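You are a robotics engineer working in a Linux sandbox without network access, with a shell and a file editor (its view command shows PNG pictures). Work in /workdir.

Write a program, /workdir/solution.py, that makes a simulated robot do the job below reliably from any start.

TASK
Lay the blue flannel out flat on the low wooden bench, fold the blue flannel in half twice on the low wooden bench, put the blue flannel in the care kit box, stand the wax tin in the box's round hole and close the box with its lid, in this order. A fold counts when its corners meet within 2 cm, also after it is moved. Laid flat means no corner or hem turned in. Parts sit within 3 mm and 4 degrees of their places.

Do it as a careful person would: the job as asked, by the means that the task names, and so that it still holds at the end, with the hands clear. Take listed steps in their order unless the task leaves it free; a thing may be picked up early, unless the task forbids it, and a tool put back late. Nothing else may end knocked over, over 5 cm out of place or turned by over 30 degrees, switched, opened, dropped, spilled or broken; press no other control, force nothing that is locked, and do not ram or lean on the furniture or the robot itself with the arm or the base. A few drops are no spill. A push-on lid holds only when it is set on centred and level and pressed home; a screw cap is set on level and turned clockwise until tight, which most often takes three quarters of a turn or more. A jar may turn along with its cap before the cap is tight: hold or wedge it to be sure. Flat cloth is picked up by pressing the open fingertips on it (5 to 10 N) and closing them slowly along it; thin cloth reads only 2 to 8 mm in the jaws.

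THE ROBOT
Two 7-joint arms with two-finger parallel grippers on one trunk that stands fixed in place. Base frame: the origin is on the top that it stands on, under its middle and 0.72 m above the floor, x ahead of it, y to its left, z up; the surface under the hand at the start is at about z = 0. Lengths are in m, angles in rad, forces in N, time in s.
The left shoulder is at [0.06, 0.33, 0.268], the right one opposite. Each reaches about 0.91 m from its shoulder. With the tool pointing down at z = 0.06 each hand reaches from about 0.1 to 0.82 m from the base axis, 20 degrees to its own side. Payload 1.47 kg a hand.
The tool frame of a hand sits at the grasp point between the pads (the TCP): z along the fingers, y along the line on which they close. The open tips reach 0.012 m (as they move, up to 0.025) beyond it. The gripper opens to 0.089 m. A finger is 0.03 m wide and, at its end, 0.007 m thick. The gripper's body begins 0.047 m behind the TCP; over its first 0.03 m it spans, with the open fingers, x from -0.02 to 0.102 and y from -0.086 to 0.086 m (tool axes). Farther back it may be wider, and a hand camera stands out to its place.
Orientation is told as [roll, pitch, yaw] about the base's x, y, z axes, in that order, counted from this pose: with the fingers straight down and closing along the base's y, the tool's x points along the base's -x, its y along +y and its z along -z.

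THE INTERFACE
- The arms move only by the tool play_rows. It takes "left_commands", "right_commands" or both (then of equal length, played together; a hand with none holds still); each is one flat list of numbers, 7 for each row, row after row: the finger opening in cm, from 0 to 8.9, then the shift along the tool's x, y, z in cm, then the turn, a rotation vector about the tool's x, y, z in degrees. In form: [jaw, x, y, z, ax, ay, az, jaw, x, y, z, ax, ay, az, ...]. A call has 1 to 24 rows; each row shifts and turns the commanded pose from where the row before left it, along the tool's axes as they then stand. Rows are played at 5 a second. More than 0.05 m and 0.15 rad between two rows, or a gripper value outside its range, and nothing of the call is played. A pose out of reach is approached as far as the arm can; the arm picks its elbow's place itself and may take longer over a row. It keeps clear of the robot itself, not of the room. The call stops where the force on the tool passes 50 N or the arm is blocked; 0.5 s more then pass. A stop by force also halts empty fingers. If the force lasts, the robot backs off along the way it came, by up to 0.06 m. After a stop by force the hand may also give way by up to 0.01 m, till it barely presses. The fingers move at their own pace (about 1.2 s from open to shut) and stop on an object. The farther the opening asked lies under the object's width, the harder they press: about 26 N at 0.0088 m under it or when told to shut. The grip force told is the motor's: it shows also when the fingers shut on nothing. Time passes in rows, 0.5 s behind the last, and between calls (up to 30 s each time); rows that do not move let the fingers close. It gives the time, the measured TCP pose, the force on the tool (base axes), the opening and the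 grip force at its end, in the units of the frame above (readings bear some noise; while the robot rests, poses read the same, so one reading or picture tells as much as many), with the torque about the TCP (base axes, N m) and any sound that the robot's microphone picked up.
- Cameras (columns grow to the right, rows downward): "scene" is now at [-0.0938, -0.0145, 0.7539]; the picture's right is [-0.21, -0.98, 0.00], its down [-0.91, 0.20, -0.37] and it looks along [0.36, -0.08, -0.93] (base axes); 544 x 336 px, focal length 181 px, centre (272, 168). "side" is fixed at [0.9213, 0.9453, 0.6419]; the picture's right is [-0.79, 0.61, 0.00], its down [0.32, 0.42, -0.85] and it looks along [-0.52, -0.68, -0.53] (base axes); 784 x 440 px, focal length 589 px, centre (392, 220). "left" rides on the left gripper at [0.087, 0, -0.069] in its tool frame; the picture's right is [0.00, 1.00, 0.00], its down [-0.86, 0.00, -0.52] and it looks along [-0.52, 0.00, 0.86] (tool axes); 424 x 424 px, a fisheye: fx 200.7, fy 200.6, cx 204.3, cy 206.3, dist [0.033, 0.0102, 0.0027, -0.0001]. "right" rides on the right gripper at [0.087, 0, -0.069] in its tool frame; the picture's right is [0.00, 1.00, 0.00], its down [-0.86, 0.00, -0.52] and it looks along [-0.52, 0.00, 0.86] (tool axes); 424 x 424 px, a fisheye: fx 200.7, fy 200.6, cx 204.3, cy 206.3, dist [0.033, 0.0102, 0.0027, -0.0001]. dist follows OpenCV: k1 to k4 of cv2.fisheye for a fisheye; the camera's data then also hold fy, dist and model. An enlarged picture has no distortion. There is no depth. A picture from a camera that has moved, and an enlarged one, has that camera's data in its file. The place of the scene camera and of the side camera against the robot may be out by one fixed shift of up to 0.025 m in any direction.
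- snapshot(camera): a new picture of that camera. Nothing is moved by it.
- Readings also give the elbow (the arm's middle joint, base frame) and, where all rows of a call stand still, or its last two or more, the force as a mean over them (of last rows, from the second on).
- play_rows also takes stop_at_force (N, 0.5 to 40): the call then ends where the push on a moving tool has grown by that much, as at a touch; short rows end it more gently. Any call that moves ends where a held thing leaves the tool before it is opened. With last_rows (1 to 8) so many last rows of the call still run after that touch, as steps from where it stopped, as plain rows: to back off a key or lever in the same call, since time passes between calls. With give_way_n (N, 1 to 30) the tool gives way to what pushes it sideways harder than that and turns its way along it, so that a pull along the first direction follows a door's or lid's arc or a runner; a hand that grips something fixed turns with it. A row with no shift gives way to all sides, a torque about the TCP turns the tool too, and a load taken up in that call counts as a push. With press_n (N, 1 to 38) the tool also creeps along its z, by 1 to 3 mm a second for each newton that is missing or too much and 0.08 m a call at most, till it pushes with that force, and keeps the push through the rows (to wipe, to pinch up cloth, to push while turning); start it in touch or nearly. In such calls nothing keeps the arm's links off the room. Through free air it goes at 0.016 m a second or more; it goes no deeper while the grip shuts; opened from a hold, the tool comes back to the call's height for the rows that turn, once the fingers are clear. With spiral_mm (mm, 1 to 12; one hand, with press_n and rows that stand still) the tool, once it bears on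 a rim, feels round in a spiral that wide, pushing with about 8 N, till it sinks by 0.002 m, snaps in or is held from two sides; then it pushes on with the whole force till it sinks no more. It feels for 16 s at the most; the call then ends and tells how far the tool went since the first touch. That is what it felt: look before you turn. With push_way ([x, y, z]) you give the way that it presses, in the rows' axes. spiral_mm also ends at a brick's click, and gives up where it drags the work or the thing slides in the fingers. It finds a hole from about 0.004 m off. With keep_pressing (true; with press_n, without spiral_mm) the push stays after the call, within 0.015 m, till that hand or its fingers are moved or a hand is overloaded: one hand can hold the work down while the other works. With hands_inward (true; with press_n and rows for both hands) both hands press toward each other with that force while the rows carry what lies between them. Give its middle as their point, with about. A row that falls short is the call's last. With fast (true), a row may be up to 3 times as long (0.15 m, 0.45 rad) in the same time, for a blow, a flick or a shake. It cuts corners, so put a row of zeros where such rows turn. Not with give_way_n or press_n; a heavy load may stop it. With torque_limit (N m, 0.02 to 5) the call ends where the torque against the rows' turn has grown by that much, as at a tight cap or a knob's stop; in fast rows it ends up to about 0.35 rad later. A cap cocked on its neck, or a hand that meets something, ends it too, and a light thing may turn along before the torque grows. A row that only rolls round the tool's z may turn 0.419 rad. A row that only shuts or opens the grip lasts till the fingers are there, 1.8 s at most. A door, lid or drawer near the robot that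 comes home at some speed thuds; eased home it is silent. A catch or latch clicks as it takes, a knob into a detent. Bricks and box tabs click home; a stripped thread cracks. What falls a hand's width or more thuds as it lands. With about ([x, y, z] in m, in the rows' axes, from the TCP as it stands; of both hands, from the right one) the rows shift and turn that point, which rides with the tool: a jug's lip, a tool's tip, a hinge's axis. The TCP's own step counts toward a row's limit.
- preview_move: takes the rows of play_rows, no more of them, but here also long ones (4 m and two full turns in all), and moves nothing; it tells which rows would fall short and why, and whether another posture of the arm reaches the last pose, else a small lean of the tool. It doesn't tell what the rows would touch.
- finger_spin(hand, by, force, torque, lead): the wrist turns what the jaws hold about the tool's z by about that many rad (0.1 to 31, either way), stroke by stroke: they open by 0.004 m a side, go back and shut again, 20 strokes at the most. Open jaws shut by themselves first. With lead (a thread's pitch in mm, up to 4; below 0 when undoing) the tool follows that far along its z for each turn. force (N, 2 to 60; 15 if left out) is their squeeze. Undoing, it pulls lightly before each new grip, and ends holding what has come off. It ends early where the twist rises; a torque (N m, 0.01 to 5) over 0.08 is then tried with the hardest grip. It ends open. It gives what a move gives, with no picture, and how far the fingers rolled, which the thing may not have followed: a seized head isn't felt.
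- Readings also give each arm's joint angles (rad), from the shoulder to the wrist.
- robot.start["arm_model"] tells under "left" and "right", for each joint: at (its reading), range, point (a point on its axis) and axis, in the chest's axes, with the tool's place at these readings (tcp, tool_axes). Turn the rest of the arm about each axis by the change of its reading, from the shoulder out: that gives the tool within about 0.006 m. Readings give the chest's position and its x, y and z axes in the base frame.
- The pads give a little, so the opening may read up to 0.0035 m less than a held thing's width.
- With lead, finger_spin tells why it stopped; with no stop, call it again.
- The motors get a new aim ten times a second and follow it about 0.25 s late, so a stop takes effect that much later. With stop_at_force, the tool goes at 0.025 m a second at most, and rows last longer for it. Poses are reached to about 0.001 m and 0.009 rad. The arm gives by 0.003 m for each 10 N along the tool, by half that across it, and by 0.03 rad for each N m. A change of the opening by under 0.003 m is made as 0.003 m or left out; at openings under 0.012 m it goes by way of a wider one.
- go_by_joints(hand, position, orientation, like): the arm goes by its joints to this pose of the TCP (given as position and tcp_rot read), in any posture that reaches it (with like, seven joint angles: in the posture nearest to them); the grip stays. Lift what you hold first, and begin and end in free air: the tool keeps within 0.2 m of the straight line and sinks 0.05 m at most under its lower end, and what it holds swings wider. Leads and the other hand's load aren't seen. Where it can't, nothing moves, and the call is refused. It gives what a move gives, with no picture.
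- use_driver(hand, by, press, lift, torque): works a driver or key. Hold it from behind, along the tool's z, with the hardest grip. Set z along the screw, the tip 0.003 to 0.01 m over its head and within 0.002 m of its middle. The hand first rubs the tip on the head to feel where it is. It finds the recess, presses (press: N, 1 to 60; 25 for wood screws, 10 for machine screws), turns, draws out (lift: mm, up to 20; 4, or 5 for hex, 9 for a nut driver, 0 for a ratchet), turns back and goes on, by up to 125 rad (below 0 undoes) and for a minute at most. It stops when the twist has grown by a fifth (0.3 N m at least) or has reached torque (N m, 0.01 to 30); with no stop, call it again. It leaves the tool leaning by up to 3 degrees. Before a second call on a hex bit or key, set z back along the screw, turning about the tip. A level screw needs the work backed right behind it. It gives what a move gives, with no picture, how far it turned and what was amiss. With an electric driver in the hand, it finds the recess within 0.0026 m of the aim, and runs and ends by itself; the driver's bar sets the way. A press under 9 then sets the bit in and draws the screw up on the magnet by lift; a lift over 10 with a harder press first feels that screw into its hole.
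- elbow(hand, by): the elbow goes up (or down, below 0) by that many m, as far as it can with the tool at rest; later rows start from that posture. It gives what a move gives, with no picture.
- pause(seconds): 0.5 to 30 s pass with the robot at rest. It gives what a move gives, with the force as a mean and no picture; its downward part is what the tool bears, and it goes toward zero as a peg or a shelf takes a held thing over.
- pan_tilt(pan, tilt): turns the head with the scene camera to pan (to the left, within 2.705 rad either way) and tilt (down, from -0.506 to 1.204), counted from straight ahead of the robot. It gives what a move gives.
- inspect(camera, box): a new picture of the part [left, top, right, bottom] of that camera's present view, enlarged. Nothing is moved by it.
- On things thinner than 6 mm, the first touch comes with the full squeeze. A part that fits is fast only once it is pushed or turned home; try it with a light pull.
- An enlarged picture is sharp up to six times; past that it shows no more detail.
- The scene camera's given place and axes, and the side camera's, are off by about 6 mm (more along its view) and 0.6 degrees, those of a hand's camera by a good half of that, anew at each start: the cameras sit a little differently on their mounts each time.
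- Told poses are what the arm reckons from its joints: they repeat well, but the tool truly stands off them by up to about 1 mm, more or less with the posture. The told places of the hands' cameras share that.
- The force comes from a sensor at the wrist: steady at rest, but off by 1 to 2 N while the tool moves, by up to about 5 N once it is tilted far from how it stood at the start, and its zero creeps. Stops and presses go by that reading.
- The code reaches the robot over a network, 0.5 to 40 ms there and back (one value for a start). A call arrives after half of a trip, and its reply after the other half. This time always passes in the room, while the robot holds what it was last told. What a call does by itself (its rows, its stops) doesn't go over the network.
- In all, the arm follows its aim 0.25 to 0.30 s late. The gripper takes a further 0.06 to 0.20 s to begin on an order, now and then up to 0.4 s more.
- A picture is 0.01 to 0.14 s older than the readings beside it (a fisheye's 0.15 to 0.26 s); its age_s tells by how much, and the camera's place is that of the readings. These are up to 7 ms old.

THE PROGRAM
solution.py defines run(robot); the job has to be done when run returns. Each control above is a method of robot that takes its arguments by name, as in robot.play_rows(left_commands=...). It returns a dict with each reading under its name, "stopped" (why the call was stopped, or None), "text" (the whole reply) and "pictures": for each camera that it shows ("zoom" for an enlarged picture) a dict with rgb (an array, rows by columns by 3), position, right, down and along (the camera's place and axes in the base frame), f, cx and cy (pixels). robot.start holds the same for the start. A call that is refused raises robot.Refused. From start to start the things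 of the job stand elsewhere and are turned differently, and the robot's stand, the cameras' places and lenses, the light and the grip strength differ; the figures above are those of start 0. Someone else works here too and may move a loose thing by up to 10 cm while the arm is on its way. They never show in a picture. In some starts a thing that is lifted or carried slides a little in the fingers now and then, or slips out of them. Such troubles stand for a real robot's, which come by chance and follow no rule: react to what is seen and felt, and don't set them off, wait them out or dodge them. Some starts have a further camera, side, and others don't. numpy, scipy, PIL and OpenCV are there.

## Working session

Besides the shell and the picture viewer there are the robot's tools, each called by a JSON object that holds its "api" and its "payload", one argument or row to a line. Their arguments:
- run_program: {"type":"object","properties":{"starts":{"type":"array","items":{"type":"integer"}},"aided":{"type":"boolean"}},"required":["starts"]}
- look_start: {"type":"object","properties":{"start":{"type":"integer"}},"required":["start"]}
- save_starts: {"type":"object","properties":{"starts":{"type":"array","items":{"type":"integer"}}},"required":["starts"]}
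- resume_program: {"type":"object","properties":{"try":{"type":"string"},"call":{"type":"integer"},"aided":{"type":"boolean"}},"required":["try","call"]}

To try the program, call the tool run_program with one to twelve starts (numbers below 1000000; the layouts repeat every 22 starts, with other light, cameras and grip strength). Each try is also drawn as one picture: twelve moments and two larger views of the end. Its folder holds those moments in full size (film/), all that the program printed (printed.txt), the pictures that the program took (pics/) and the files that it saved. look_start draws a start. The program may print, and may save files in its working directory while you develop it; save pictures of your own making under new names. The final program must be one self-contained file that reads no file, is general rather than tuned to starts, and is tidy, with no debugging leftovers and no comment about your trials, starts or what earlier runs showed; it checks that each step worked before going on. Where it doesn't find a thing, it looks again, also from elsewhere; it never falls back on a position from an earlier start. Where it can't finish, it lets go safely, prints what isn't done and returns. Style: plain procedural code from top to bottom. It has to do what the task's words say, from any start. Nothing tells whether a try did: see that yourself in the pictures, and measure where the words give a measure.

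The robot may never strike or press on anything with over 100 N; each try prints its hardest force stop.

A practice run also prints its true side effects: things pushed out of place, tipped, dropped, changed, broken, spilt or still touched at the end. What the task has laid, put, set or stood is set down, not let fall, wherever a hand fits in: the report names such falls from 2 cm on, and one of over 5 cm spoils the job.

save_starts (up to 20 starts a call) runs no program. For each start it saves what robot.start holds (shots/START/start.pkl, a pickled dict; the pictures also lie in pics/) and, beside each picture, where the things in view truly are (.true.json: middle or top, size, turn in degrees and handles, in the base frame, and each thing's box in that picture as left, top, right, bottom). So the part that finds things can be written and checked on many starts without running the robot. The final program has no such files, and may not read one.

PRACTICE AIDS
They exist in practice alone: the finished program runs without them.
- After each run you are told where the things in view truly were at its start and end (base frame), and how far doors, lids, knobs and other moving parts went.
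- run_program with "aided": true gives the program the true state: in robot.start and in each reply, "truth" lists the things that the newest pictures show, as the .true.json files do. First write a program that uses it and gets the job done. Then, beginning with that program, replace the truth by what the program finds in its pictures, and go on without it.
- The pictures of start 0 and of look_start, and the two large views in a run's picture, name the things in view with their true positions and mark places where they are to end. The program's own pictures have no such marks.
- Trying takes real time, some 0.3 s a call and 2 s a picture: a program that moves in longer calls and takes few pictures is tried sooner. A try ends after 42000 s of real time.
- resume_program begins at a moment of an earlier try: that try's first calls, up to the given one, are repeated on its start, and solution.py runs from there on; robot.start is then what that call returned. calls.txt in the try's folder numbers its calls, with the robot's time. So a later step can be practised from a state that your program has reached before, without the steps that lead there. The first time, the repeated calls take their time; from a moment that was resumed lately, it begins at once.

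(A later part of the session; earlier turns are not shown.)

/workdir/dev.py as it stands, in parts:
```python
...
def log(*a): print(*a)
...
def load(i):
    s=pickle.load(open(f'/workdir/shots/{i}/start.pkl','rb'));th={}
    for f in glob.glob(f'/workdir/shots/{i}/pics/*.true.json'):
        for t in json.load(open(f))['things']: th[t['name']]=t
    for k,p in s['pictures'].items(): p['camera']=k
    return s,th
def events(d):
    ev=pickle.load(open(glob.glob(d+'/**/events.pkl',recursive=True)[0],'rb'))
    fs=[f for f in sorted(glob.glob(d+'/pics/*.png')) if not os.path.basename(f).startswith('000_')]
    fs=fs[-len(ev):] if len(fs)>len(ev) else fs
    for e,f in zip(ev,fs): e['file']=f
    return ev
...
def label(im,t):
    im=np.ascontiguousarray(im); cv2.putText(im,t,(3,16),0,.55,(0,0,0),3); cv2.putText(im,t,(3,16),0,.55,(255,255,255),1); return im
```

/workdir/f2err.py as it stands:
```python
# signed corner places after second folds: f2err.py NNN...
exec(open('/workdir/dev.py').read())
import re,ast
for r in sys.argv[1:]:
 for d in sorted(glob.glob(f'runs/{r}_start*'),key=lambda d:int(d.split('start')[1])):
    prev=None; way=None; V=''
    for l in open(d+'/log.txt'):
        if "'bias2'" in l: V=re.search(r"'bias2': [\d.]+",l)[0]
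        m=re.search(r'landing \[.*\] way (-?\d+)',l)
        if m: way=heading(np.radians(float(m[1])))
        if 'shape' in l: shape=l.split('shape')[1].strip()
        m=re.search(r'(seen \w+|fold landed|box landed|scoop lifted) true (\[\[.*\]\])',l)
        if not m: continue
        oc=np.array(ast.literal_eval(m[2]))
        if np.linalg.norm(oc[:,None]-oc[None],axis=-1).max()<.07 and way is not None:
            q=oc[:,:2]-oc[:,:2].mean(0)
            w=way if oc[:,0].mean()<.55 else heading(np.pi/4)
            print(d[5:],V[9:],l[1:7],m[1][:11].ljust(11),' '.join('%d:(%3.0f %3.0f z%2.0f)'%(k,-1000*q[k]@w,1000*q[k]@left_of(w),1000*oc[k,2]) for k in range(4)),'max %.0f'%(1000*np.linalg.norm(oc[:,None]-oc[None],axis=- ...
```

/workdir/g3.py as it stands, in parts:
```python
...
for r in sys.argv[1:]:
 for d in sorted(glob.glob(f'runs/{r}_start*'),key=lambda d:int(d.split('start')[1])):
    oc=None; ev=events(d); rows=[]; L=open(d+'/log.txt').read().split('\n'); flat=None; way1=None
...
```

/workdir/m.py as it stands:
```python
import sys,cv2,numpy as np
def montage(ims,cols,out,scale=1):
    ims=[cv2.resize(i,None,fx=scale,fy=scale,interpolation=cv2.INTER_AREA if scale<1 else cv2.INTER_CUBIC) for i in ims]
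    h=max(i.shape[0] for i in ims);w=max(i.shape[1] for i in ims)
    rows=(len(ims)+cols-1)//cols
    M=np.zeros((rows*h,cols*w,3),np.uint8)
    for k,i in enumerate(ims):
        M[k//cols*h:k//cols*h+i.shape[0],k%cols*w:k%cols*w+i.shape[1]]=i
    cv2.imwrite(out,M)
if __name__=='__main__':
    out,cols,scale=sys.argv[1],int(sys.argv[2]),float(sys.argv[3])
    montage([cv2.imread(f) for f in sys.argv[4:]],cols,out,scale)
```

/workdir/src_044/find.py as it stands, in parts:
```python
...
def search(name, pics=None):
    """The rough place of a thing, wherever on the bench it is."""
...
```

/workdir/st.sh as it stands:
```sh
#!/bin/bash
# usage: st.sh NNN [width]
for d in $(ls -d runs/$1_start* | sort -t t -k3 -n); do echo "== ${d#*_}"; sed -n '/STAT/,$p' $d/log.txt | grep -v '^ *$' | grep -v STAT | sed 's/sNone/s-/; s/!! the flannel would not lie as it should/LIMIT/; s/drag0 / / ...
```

```bash
cd /workdir && python3 f2err.py 039 040 041 043 044 2>/dev/null | grep -E "seen" | awk '{k=$1; if(c[k]++<2) print}' | sed "s/'*: 0\.[0-9]* //" | cut -c1-170 | head -90
```

```text
039_start2 0.0  345.9 seen 2      0:(  4   2 z 3) 1:(  1  -4 z 2) 2:( -7  -0 z 1) 3:(  2   2 z 7) max 11 566] rect 0.156 0.158 gap 0.0021
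039_start2 0.0  370.8 seen 2      0:(  7  -1 z10) 1:(  4  -2 z 8) 2:( -0   1 z 7) 3:(-11   3 z11) max 19 556] rect 0.151 0.157 gap 0.0044
039_start3 0.0  323.5 seen None   0:(  1 -12 z12) 1:(-28   4 z 1) 2:( 12   4 z 1) 3:( 15   3 z 8) max 43 585] rect 0.157 0.169 gap 0.0135
039_start6 0.0  299.7 seen None   0:( 14  -6 z 1) 1:( -1  -2 z 2) 2:(-18   7 z 2) 3:(  5   1 z 5) max 35 646] rect 0.160 0.165 gap 0.0076
039_start9 0.0  265.0 seen 2      0:(  4   1 z 6) 1:(  2  -3 z 4) 2:( -7   4 z 2) 3:(  1  -1 z 9) max 12 553] rect 0.154 0.156 gap 0.0101
039_start9 0.0  289.4 seen None   0:(  2   0 z11) 1:( -1  -1 z 9) 2:( -2   6 z 7) 3:(  1  -6 z14) max 14 499] rect 0.150 0.153 gap 0.0135
039_start10 0.0  382.4 seen 2      0:(  3   2 z 2) 1:( -2  -2 z 2) 2:( -4  -0 z 1) 3:(  2   0 z 7) max 8 54 ] rect 0.152 0.156 gap 0.0033
039_start10 0.0  409.1 seen 2      0:(  8   1 z 9) 1:(  3  -4 z 8) 2:(  1   2 z 7) 3:(-11   1 z15) max 20 547] rect 0.150 0.158 gap 0.0050
039_start13 0.0  248.7 seen 2      0:(  4   2 z 4) 1:(  1  -5 z 2) 2:( -6   4 z 2) 3:(  1  -1 z 9) max 11 572] rect 0.157 0.158 gap 0.0049
039_start13 0.0  272.8 seen 2      0:(  2   2 z 9) 1:(  0  -3 z 8) 2:( -5   4 z 6) 3:(  2  -4 z13) max 13 518] rect 0.152 0.157 gap 0.0072
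039_start16 0.0  287.7 seen 2      0:(  4   3 z 5) 1:(  7  -0 z 3) 2:( -4   2 z 2) 3:( -6  -5 z19) max 21 533] rect 0.152 0.156 gap 0.0032
039_start16 0.0  312.5 seen 2      0:( 10   1 z11) 1:( 10   1 z 9) 2:(  1   2 z 7) 3:(-21  -3 z23) max 35 571] rect 0.150 0.158 gap 0.0061
039_start17 0.0  297.0 seen None   0:( -0  -2 z14) 1:(-11  -4 z 1) 2:( -4  -4 z 1) 3:( 15  11 z 9) max 32 679] rect 0.160 0.170 gap 0.0146
039_start19 0.0  244.8 seen 2      0:(  3   4 z 3) 1:( -1  -5 z 2) 2:( -4   1 z 1) 3:(  2  -0 z 8) max 10 532] rect 0.152 0.156 gap 0.0038
039_start19 0.0  268.6 seen 2      0:(  5   2 z 9) 1:(  3  -5 z 8) 2:(  2  -1 z 6) 3:(-10   4 z12) max 17 493] rect 0.152 0.152 gap 0.0055
039_start21 0.0  257.6 seen 2      0:(  4   2 z 1) 1:(  2  -4 z 1) 2:( -7   4 z 1) 3:(  1  -2 z 8) max 12 538] rect 0.151 0.154 gap 0.0036
039_start21 0.0  284.7 seen 2      0:(  6   1 z 8) 1:(  5  -2 z 7) 2:( -0   4 z 6) 3:(-10  -3 z12) max 17 519] rect 0.152 0.153 gap 0.0059
040_start2 0.0  282.2 seen 2      0:(  3   3 z 3) 1:(  2  -6 z 2) 2:( -6   2 z 1) 3:(  1   1 z 7) max 11 547] rect 0.153 0.157 gap 0.0025
040_start2 0.0  307.1 seen 2      0:(  8   1 z 8) 1:(  5  -5 z 7) 2:( -2   2 z 6) 3:(-11   2 z13) max 19 539] rect 0.150 0.156 gap 0.0058
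040_start3 0.0  286.2 seen 2      0:(  7  -4 z 9) 1:(-20   8 z 1) 2:(  5  -1 z 1) 3:(  8  -3 z 7) max 31 576] rect 0.158 0.158 gap 0.0027
040_start3 0.0  312.6 seen 2      0:(  1  -3 z15) 1:( -1   5 z 6) 2:( -0   2 z 7) 3:(  1  -3 z13) max 12 524] rect 0.156 0.161 gap 0.0053
040_start9 0.0  305.7 seen None   0:(-14 -22 z 4) 1:(-21 -26 z 1) 2:( 16  20 z 1) 3:( 19  28 z 4) max 67 65 ] rect 0.169 0.187 gap 0.0030
040_start10 0.0  289.3 seen 2      0:(  5   2 z 3) 1:(  1  -2 z 2) 2:( -7  -1 z 1) 3:(  1   1 z 9) max 13 543] rect 0.154 0.156 gap 0.0022
040_start10 0.0  315.4 seen 2      0:(  2   1 z 9) 1:( -0  -1 z 7) 2:( -2   4 z 7) 3:( -0  -3 z15) max 10 491] rect 0.149 0.151 gap 0.0038
040_start15 0.0  391.0 seen 2      0:(  6   4 z 2) 1:(  3  -5 z 2) 2:( -5   2 z 1) 3:( -5  -2 z21) max 23 555] rect 0.154 0.158 gap 0.0020
040_start15 0.0  419.5 seen 2      0:(  6   3 z10) 1:(  4  -2 z 8) 2:(  3   5 z 7) 3:(-14  -7 z24) max 27 495] rect 0.150 0.151 gap 0.0042
040_start18 0.0  246.9 seen 2      0:(  2   1 z13) 1:( -9  -1 z 1) 2:(  2   1 z 2) 3:(  5  -0 z12) max 18 565] rect 0.153 0.156 gap 0.0025
040_start18 0.0  273.3 seen 2      0:(  1  -1 z18) 1:( -2   2 z 6) 2:(  1   0 z 8) 3:(  1  -1 z16) max 13 507] rect 0.150 0.152 gap 0.0030
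040_start19 0.0  229.2 seen 2      0:(  4   5 z 2) 1:(  2  -8 z 2) 2:( -6   1 z 2) 3:(  0   2 z 8) max 13 557] rect 0.154 0.158 gap 0.0017
040_start19 0.0  253.0 seen 2      0:(  1   2 z 9) 1:(  0  -5 z 7) 2:( -2   4 z 7) 3:(  0  -1 z13) max 9 503] rect 0.151 0.152 gap 0.0049
040_start21 0.0  237.7 seen 2      0:(  3  -1 z13) 1:( -9   1 z 1) 2:(  3   3 z 1) 3:(  2  -1 z10) max 17 559] rect 0.155 0.156 gap 0.0035
040_start21 0.0  262.6 seen 2      0:(  2  -3 z19) 1:( -3   4 z 6) 2:(  0   2 z 8) 3:(  0  -3 z16) max 15 506] rect 0.152 0.153 gap 0.0057
```

```bash
cd /workdir && cat seq.py; python3 - <<'E'
import pickle,glob
for d in sorted(glob.glob('runs/04*_start*')+glob.glob('runs/039_start*')):
    try: ev=pickle.load(open(glob.glob(d+'/**/events.pkl',recursive=True)[0],'rb'))
    except Exception as e: continue
    t=[(round(e['clock']),e['tag']) for e in ev if e['tag'] in('stack above','stack aslant')]
    if t: print(d,t)
E
```

```text
"""seq.py rundir t0 t1 tagregex cols height : montage of pictures in a time window"""
exec(open('/workdir/dev.py').read())
import re
ims=[]
for spec in sys.argv[4:]:
    d,t0,t1=spec.split(':'); d='runs/'+d.replace('_','_start')
    for e in events(d):
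        if float(t0)<=e['clock']<=float(t1) and re.fullmatch(sys.argv[1],e['tag']):
            im=cv2.imread(e['file']); im=(255*(im/255.)**0.55).astype(np.uint8) if e['tag']=='gathered' else im; H=int(sys.argv[3])
            if e['camera']=='side' and im.shape[1]>im.shape[0]*1.4: c=(im.shape[1]-int(im.shape[0]*1.4))//2; im=im[:,c:im.shape[1]-c]
            im=cv2.resize(im,(int(im.shape[1]*H/im.shape[0]),H),interpolation=cv2.INTER_AREA); ims.append(label(im,'%s %.0f %s'%(d[14:],e['clock'],e['tag'])))
n=int(sys.argv[2]); rows=[np.hstack(ims[k:k+n]) for k in range(0,len(ims),n)]; W=max(r.shape[1] for r in rows)
cv2.imwrite('/tmp/a.png',np.vstack([np.pad(r,((0,0),(0,W-r.shape[1]),(0,0))) for r in rows])); print(len(ims))
```

```bash
cd /workdir && python3 - <<'E'
import pickle,glob
for d in sorted(glob.glob('runs/0[23]*_start*')):
    try: ev=pickle.load(open(glob.glob(d+'/**/events.pkl',recursive=True)[0],'rb'))
    except Exception as e: continue
    t=[(round(e['clock']),e['tag']) for e in ev if e['tag'] in('stack above','stack aslant')]
    if t: print(d,t)
E
python3 seq.py 'zoom' 4 400 044_3:314:316 044_10:296:298 044_13:254:256 044_16:250:252 044_19:273:275 044_20:252:254 044_21:292:294 040_15:390:392
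```

```text
runs/038_start12 [(216, 'stack aslant'), (222, 'stack aslant')]
runs/038_start13 [(199, 'stack aslant'), (205, 'stack aslant'), (274, 'stack above'), (277, 'stack aslant'), (305, 'stack above')]
runs/038_start14 [(223, 'stack aslant'), (229, 'stack aslant')]
runs/038_start18 [(198, 'stack aslant'), (204, 'stack aslant'), (251, 'stack above'), (254, 'stack aslant')]
runs/038_start19 [(224, 'stack aslant'), (230, 'stack aslant'), (281, 'stack above'), (283, 'stack aslant'), (312, 'stack above')]
runs/038_start20 [(421, 'stack aslant'), (424, 'stack aslant'), (464, 'stack above'), (466, 'stack aslant')]
runs/038_start21 [(219, 'stack aslant'), (225, 'stack aslant'), (431, 'stack aslant'), (436, 'stack aslant')]
runs/038_start4 [(222, 'stack aslant'), (228, 'stack aslant'), (300, 'stack above'), (302, 'stack aslant'), (332, 'stack above')]
8
```

View /tmp/a.png

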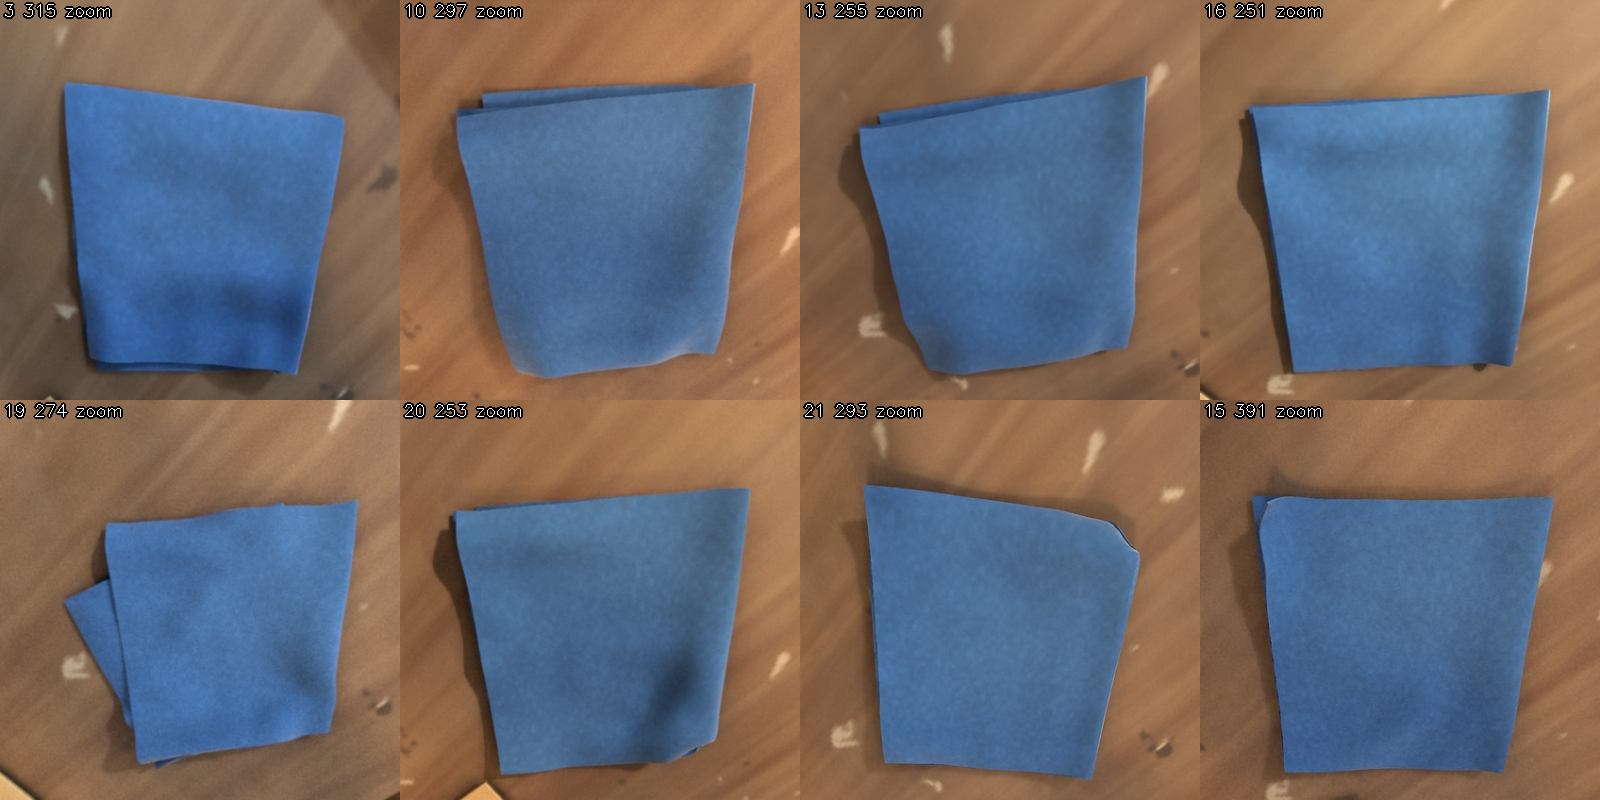

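```bash
cd /workdir && python3 seq.py 'stack a.*' 4 400 038_13:270:310 038_18:250:260 038_19:280:315 038_4:299:335 038_20:460:470; python3 f2err.py 038 | grep seen | cut -c1-150
```

```text
13
038_start4 0.0  292.8 seen 2      0:( -1   7 z 1) 1:( 13 -16 z 2) 2:(-11   4 z 1) 3:( -2   5 z 5) max 31 518] rect 0.157 0.164 gap 0.0119
038_start4 0.0  328.5 seen 2      0:( -7   5 z 8) 1:( 17 -10 z 8) 2:( -4   5 z 6) 3:( -5  -0 z12) max 28 632] rect 0.152 0.164 gap 0.0085
038_start12 0.0  260.5 seen None   0:( 13 -10 z 1) 1:( -2  -1 z 3) 2:(-10   7 z 1) 3:( -1   3 z 4) max 28 587] rect 0.160 0.165 gap 0.0158
038_start13 0.0  267.4 seen 2      0:(  4  -0 z 3) 1:(  2  -2 z 1) 2:( -8   5 z 1) 3:(  2  -4 z 7) max 15 554] rect 0.155 0.156 gap 0.0076
038_start13 0.0  301.6 seen 2      0:(  8  -3 z 7) 1:(  6  -1 z 7) 2:( -8   6 z 6) 3:( -6  -3 z13) max 18 603] rect 0.151 0.161 gap 0.0071
038_start14 0.0  299.1 seen None   0:( -2   2 z 3) 1:( 13  -8 z 2) 2:( -8   9 z 2) 3:( -3  -3 z 8) max 28 672] rect 0.162 0.167 gap 0.0130
038_start18 0.0  249.2 seen None   0:( 19 -23 z 1) 1:(-10  16 z11) 2:(-13  22 z 6) 3:(  4 -15 z 8) max 56 894] rect 0.163 0.189 gap 0.0036
038_start18 0.0  296.3 seen None   0:( 19 -22 z 1) 1:( -9  16 z11) 2:(-13  21 z 6) 3:(  3 -15 z 5) max 54 847] rect 0.161 0.186 gap 0.0016
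038_start18 0.0  360.4 seen None   0:( 11 -33 z 3) 1:(  0  26 z10) 2:( -2  32 z 5) 3:(-10 -26 z 6) max 66 031] rect 0.168 0.203 gap 0.0014
038_start19 0.0  273.8 seen 2      0:(  6   2 z 3) 1:(  5  -2 z 1) 2:( -7   5 z 2) 3:( -4  -4 z19) max 20 559] rect 0.156 0.157 gap 0.0055
038_start19 0.0  308.4 seen 2      0:(  3   1 z 9) 1:(  2  -1 z 8) 2:(  0   6 z 7) 3:( -6  -6 z24) max 22 505] rect 0.152 0.154 gap 0.0050
038_start20 0.0  461.4 seen 2      0:(  5  -3 z 8) 1:( -3  -4 z 9) 2:( -5  -2 z 3) 3:(  4   9 z 7) max 16 568] rect 0.155 0.158 gap 0.0019
```

View /tmp/a.png

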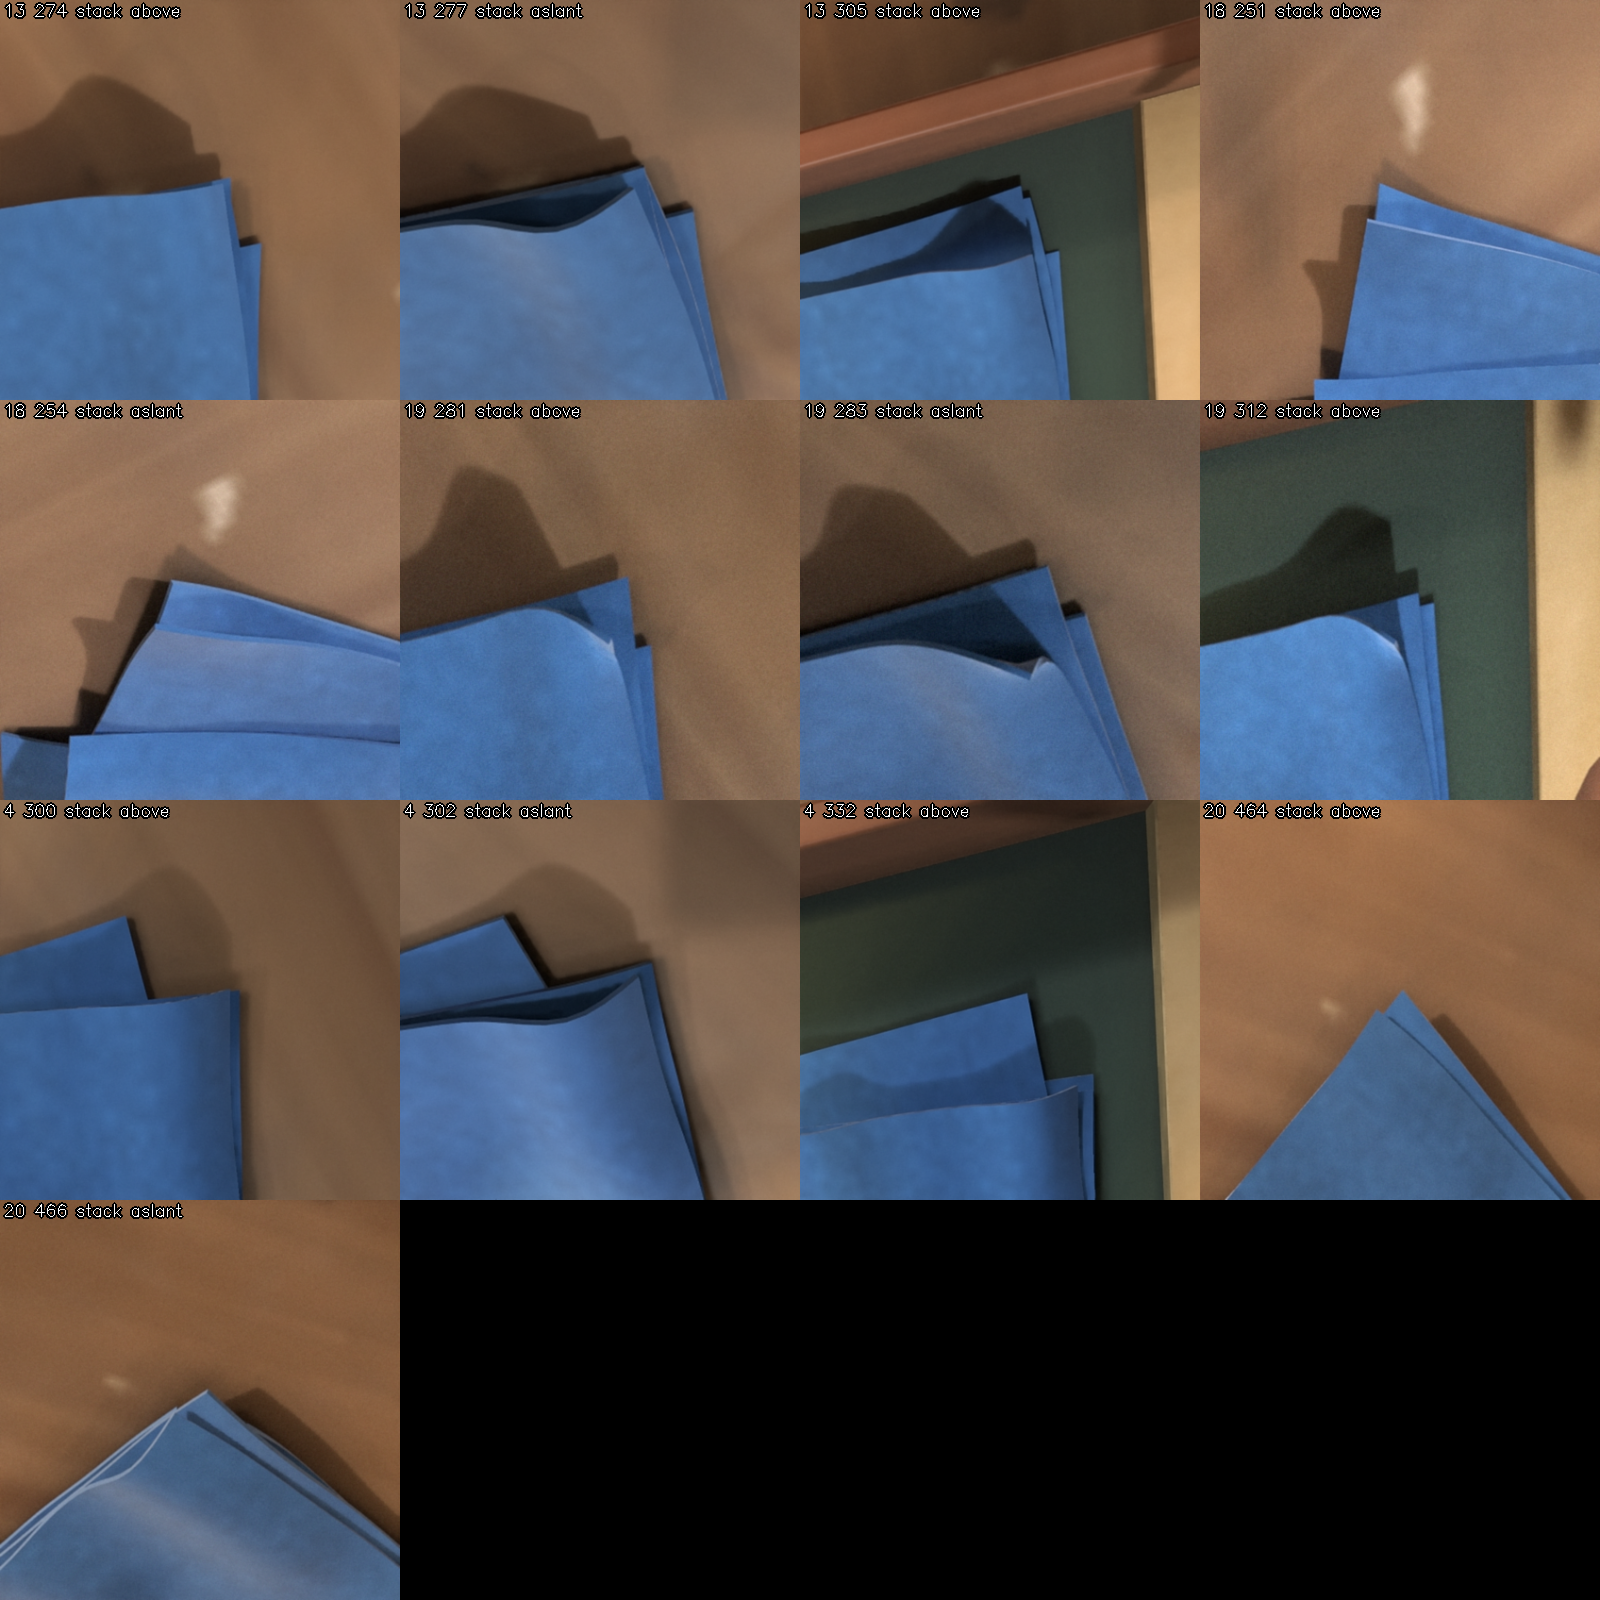

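```bash
cd /workdir && for r in 038 039 040 041 042 043; do echo "#### $r"; ./st.sh $r 400 | awk '/^==/{s=$2} /hem [lr] /{on=1; printf "%s:", s} on{ if ($0 ~ /^ *[0-9]+s s/ && $0 !~ /hem [lr] /) {print " => " $2,$4,$5; on=0} else {x=$0; sub(/^ *[0-9]+s s1 a0\.[0-9]+ /,"",x); gsub(/sym[-0-9,]+/,"",x); gsub(/o0\.[0-9]+ z[0-9]+:/,"",x); gsub(/tip0\.[0-9]+/,"",x); gsub(/  +/," ",x); printf "%s", x}}' | cut -c1-210; done
```

```text
#### 038
start4:[3 5] hem l way13 turn-22  g70 l12.5/r7.5  g80 l4.9/r6.4 l4.9/r6.4  => s2 [31] o0.26
start12:[2 3] hem l way8 turn-22  g70 l4.0/r3.6 l4.0/r3.6  => s- [28] o0.27
start13:[2 7] hem l way11 turn-22  g45 l4.4/r2.3  g70 l4.4/r6.0 l4.4/r3.2  => s2 [15] o0.26
start14:[2 5] hem l way5 turn-38  g70 l12.5/r3.4  g80 l4.9/r10.6 l4.9/r9.9  => s- [28] o0.28
start18:[5 6] hem l way10 turn-22  g70 l4.7/r3.7 l4.7/r3.1  => s- [56] o0.29
start19:[ 5 14] hem l way13 turn-22  g45 l4.4/r3.2 l4.0/r3.2  => s2 [20] o0.27
start20:[3 9] hem l way106 turn-7  g70 l3.9/r4.5 l3.9/r4.5  => s2 [16] o0.27
start21:[4 4] hem l way11 turn-22  g45 l3.2/r3.2  g70 l4.8/r4.3 l4.3/r4.3 LIMIT
#### 039
start2:[2 3] hem l way12 turn-22  g45 l5.3/r3.2 l5.3/r3.2  => s2 [11] o0.27
start3:[2 5] hem l way108 turn-7  g45 l2.9/r4.0  g70 l3.6/r4.0 l3.6/r4.0  => s- [43] o0.28
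start6:[2 4] hem l way6 turn-30  g45 l2.5/r4.0  g70 l4.0/r4.5 l4.0/r4.5  => s- [35] o0.27
start9:[2 4] hem l way6 turn-30  g45 l5.2/r2.9 l5.2/r2.9  => s2 [12] o0.26
start10:[ 2 12] hem l way5 turn-22  g45 l4.4/r4.0 l4.0/r4.0  => s2 [8] o0.27
start13:[1 5] hem l way14 turn-22  g45 l4.4/r3.6 l4.4/r3.6  => s2 [11] o0.27
start16:[ 3 17] hem l way13 turn-22  g45 l4.5/r3.6 l4.5/r3.6  => s2 [21] o0.27
start17:[3 5] hem l way107 turn-7  g45 l2.3/r3.6  g70 l4.3/r4.0 l4.3/r4.0  => s- [32] o0.28
start18:[2 3] hem l way10 turn-22  g45 l2.8/r6.5  g70 l4.0/r4.3 l4.0/r3.7  => s- [76] o0.29
start19:[2 7] hem l way8 turn-30  g45 l3.2/r4.0  g70 l4.8/r5.3 l4.4/r4.8  => s2 [10] o0.27
start21:[2 4] hem l way14 turn-22  g45 l3.2/r4.0  g70 l12.0/r4.3  g45 l3.6/r4.0 l3.6/r4.0  => s2 [12] o0.27
#### 040
start2:[3 5] hem l way11 turn-30  in10 p7 l3.5/r3.5 l3.5/r3.5  => s2 [11] o0.26
start3:[2 3] hem r way-6 turn-45  in10 p7 l5.3/r5.3 l4.8/r4.8  => s2 [31] o0.27
start9:[4 5] hem r way-5 turn-53  in10 p7 l3.5/r2.9  in10 p11 l3.5/r2.9  in15 p14 l4.1/r3.2 l4.1/r2.9  => s- [67] o0.30
start10:[2 5] hem l way4 turn-22  in3 p11 l6.0/r3.2 l4.8/r3.2  => s2 [13] o0.27
start15:[ 5 18] hem l way7 turn-15  in3 p11 l2.8/r3.2  in10 p11 l4.8/r3.9 l4.8/r3.9  => s2 [23] o0.27
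start17:[4 6] hem l way109 turn-8  in10 p11 l3.3/r5.0 l2.6/r4.3  => s- [98] o0.31
start18:[1 5] hem r way6 turn-30  in10 p11 l3.7/r3.7 l3.7/r3.7  => s2 [18] o0.27
start19:[2 4] hem l way9 turn-22  in10 p11 l4.0/r4.0 l3.6/r3.6  => s2 [13] o0.27
start21:[2 7] hem r way0 turn-38  in10 p11 l4.0/r2.9  in15 p14 l4.0/r3.2 l4.0/r2.9  => s2 [17] o0.26
#### 041
#### 042
#### 043
start3:[ 4 10] hem l way-7 turn-45  in10 p11 l2.9/r4.0  in15 p14 l2.9/r3.6  in10 p14 l2.9/r3.6  in3 p14 l4.0/r4.0 l2.4/r3.6  => s- [86] o0.30
start4:[4 5] hem l way8 turn-30  in10 p11 l4.3/r3.2 l4.3/r3.2  => s2 [18] o0.27
start8:[4 6] hem l way11 turn-30  in10 p11 l4.0/r3.6 l3.6/r3.2  => s- [24] o0.28
start10:[3 4] hem l way6 turn-22  in10 p11 l4.8/r3.2 l4.8/r3.2  => s2 [18] o0.26
start13:[4 5] hem l way11 turn-22  in10 p11 l4.8/r3.6 l4.4/r3.2  => s2 [13] o0.27
start15:[5 7] hem l way6 turn-15  in10 p11 l4.8/r3.7 l4.8/r3.7  => s2 [15] o0.27
start16:[5 6] hem r way-3 turn-38  in10 p11 l3.9/r3.9 l3.9/r2.7  => s- [65] o0.30
start19:[4 9] hem l way12 turn-22  in10 p11 l4.0/r3.6 l3.6/r3.6  => s2 [13] o0.27
start20:[ 8 10] hem l way-4 turn-38  in10 p11 l3.1/r3.9  in15 p14 l3.9/r7.3 l3.6/r3.6  => s2 [17] o0.27sed: can't read runs/041_start0/log.txt: No such file or directory
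sed: can't read runs/042_start1/log.txt: No such file or directory
```

```bash
cd /workdir && cat > gath.py <<'E'
"""gath.py cols size NNN...: hem-hand pictures at second-fold gathers"""
exec(open('/workdir/dev.py').read())
import re
ims=[]
for r in sys.argv[3:]:
 for d in sorted(glob.glob(f'runs/{r}_start*'),key=lambda d:int(d.split('start')[1])):
    L=open(d+'/log.txt').read()
    for e in events(d):
        if e['tag']!='gathered': continue
        p=e['pose']
        if np.linalg.norm(p['left'][:2]-p['right'][:2])>.2: continue
        m=re.search(r'\[ *%.1f +\d+\] gathered %s .* w ([\d.]+)'%(e['clock'],e['camera']),L) 
        if not m:
            ms=[x for x in re.finditer(r'\[ *([\d.]+) +\d+\] gathered %s .* w ([\d.]+)'%e['camera'],L) if abs(float(x[1])-e['clock'])<1.5]
            w=float(ms[0][2]) if ms else 0
        else: w=float(m[1])
        im=cv2.imread(e['file']); im=(255*(im/255.)**0.55).astype(np.uint8); H=int(sys.argv[2])
        ims.append((w,label(cv2.resize(im,(H,H),interpolation=cv2.INTER_AREA),'%s %s w%.1f z%.1f'%(d[5:].replace('_start','_'),e['camera'][0],1000*w,1000*p[e['camera']][2]))))
ims=[i for w,i in sorted(ims,key=lambda x:x[0])]
n=int(sys.argv[1]); rows=[np.hstack(ims[k:k+n]) for k in range(0,len(ims),n)]; W=max(r.shape[1] for r in rows)
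cv2.imwrite('/tmp/a.png',np.vstack([np.pad(r,((0,0),(0,W-r.shape[1]),(0,0))) for r in rows])); print(len(ims))
E
python3 gath.py 6 300 043 044
```

```text
22
```

View /tmp/a.png

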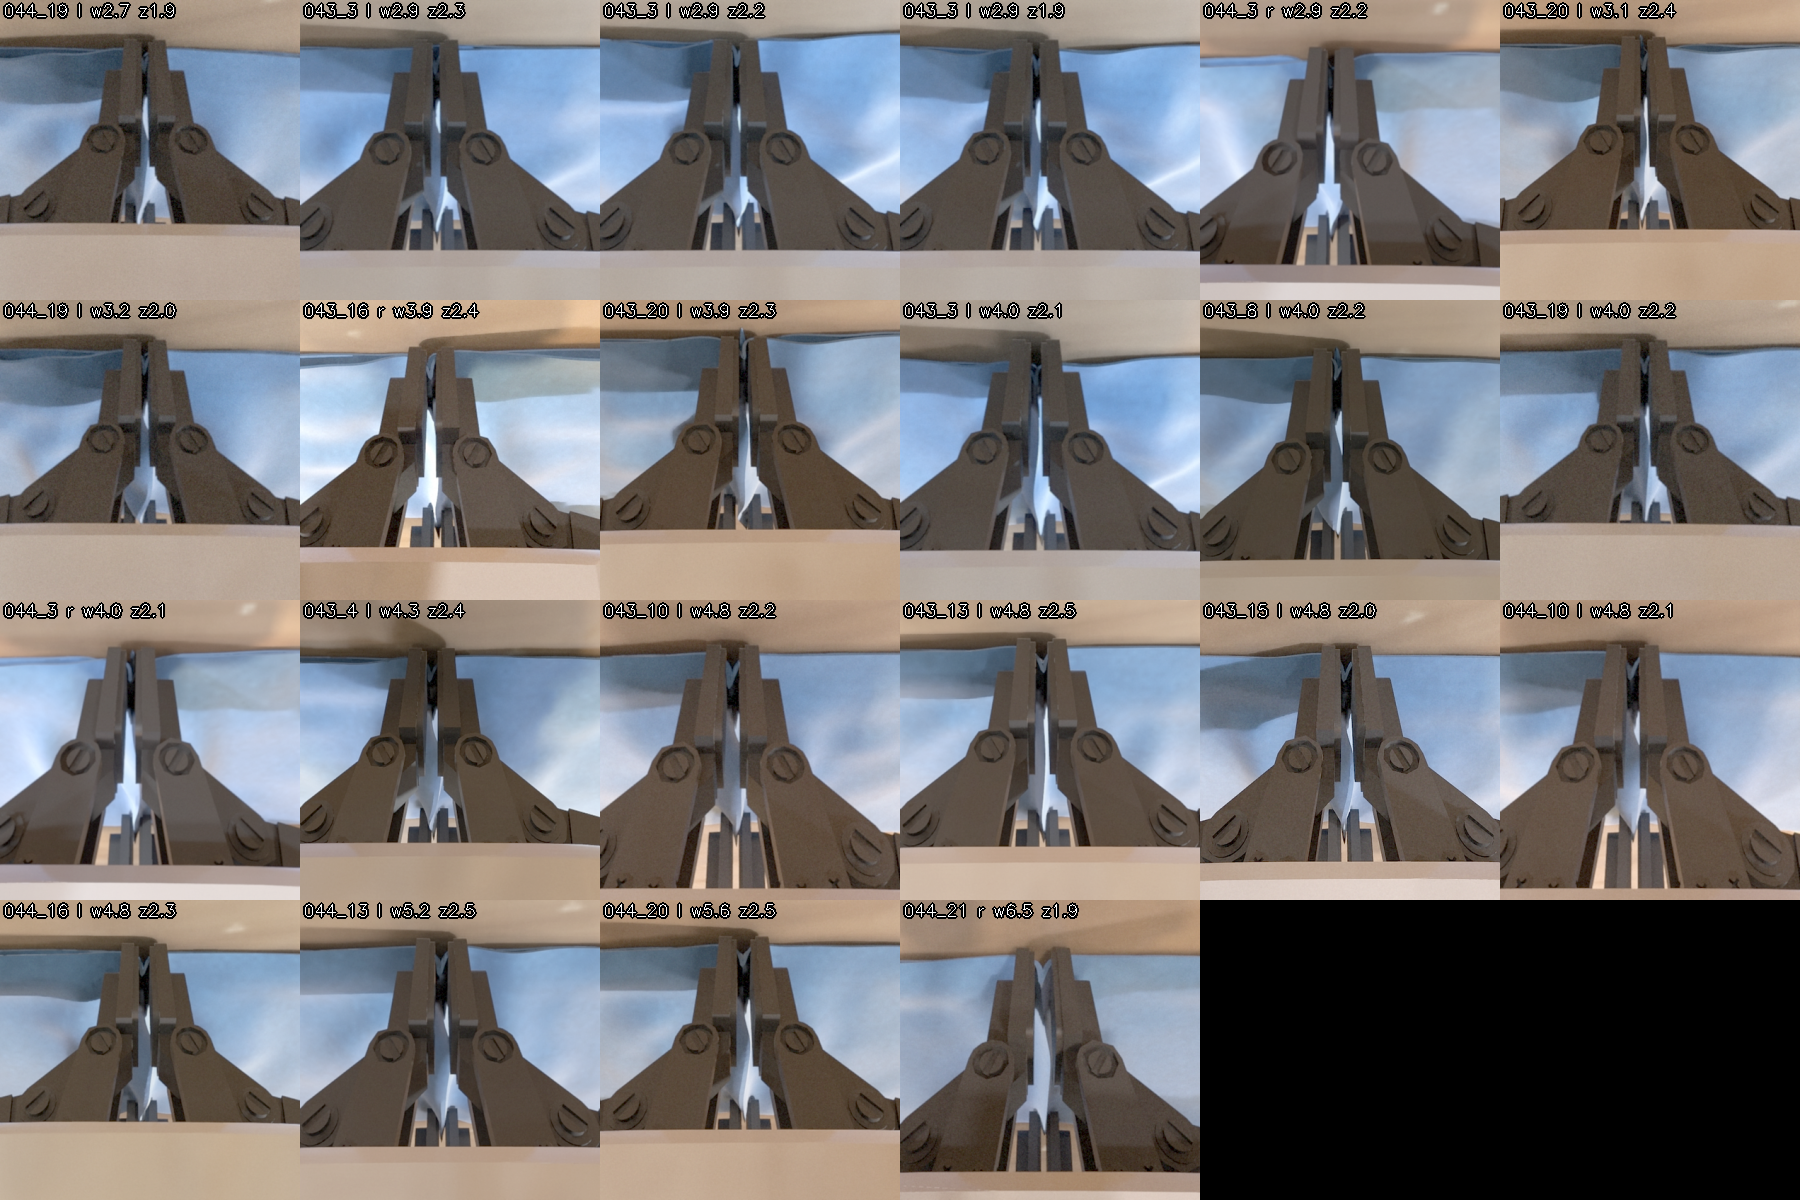

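```bash
cd /workdir && python3 seq.py 'fold (pinched|top|landed)' 3 420 044_19:235:274 043_3:240:400 043_16:300:400 044_13:230:255 | tail -1; ./st.sh 043 150 | grep -A8 -E "start(3|16)$" | grep -E "start|s1 "
```

```text
9
== start3
== start16
```

View /tmp/a.png

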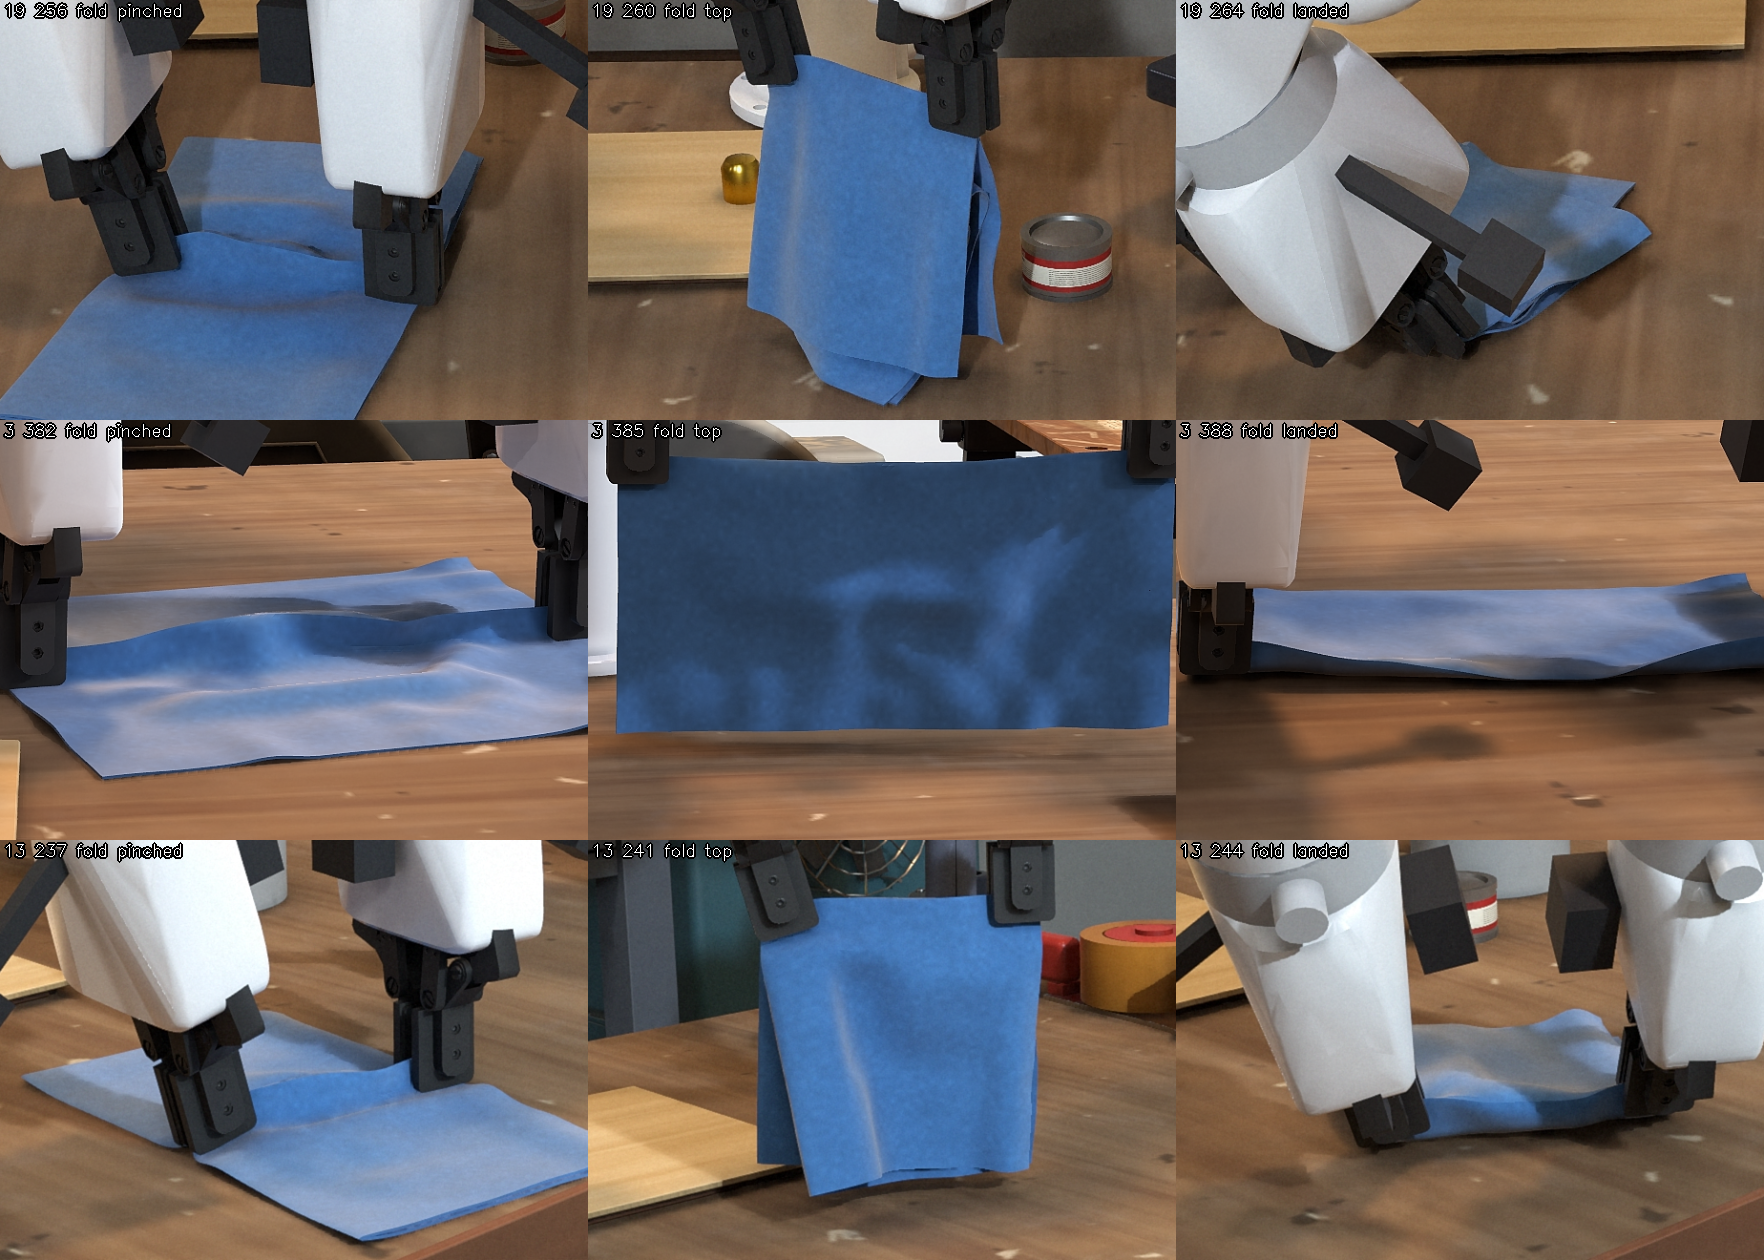

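```bash
cd /workdir && ./st.sh 043 200 | grep -E "^==|in[0-9]+ p" ; python3 - <<'E'
exec(open('/workdir/dev.py').read())
ims=[]
for spec in ['043_3','044_19','044_3','043_16','044_13','043_20']:
    d='runs/'+spec.replace('_','_start')
    es=[e for e in events(d) if e['tag']=='gathered' and np.linalg.norm(e['pose']['left'][:2]-e['pose']['right'][:2])<.2]
    e=es[0]
    im=cv2.imread(e['file']); im=(255*(im/255.)**0.5).astype(np.uint8); H=im.shape[0]
    im=im[int(H*.08):int(H*.36),int(H*.1):int(H*.85)]
    ims.append(label(cv2.resize(im,(900,336),interpolation=cv2.INTER_CUBIC),spec+' %d'%H))
cv2.imwrite('/tmp/a.png',np.vstack([np.hstack(ims[k:k+2]) for k in range(0,6,2)]))
E
```

```text
== start3
 340s s0 a1.01 D15/17 [292 292 293 295] o0.98 z8: diag 13 in45 pull9.9 
   in10 p11 l2.9/r4.0 sym140,-142,-131,128 
   in15 p14 l2.9/r3.6 sym131,-136,-129,124 
   in10 p14 l2.9/r3.6 sym131,-136,-130,124 
   in3 p14 l4.0/r4.0 sym130,-133,-128,125 l2.4/r3.6 
== start4
 224s s0 a1.01 D10/7 [289 292 295 296] o0.99 z5: diag 13 in45 pull6.8 
   in10 p11 l4.3/r3.2 sym132,-132,-133,128 l4.3/r3.2 
== start5
== start8
 146s s0 a1.00 D21/20 [287 292 292 293] o0.98 z7: diag 13 in45 pull10.8 
   in10 p11 l4.0/r3.6 sym131,-131,-132,129 l3.6/r3.2 
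== start10
 349s s0 a0.99 D7/8 [290 293 294 295] o0.99 z7: diag 31 in45 pull7.0 
   in10 p11 l4.8/r3.2 sym131,-133,-133,130 l4.8/r3.2 
== start13
 150s s0 a1.00 D11/11 [284 288 295 295] o0.99 z8: diag 13 in45 pull8.1 
   in10 p11 l4.8/r3.6 sym133,-130,-132,129 l4.4/r3.2 
== start15
 222s s0 a0.98 D21/18 [286 293 294 296] o0.98 z6: diag 13 in45 pull10.3 
 242s s0 a1.01 D6/3 [293 294 297 297] o1.00 z6: diag 13 in45 pull5.5 
   in10 p11 l4.8/r3.7 sym131,-132,-135,130 l4.8/r3.7 
== start16
   in10 p11 l3.9/r3.9 sym126,-134,-136,125 l3.9/r2.7 
== start17
== start19
 225s s0 a1.00 D19/21 [288 290 294 294] o0.99 z7: diag 31 in45 pull11.2 
   in10 p11 l4.0/r3.6 sym132,-129,-129,130 l3.6/r3.6 
== start20
 324s s0 a1.00 D20/20 [283 292 294 297] o0.99 z11: diag 13 in45 pull10.8 
   in10 p11 l3.1/r3.9 sym130,-131,-129,123 
   in15 p14 l3.9/r7.3 sym130,-131,-129,124 l3.6/r3.6 
== start21
```

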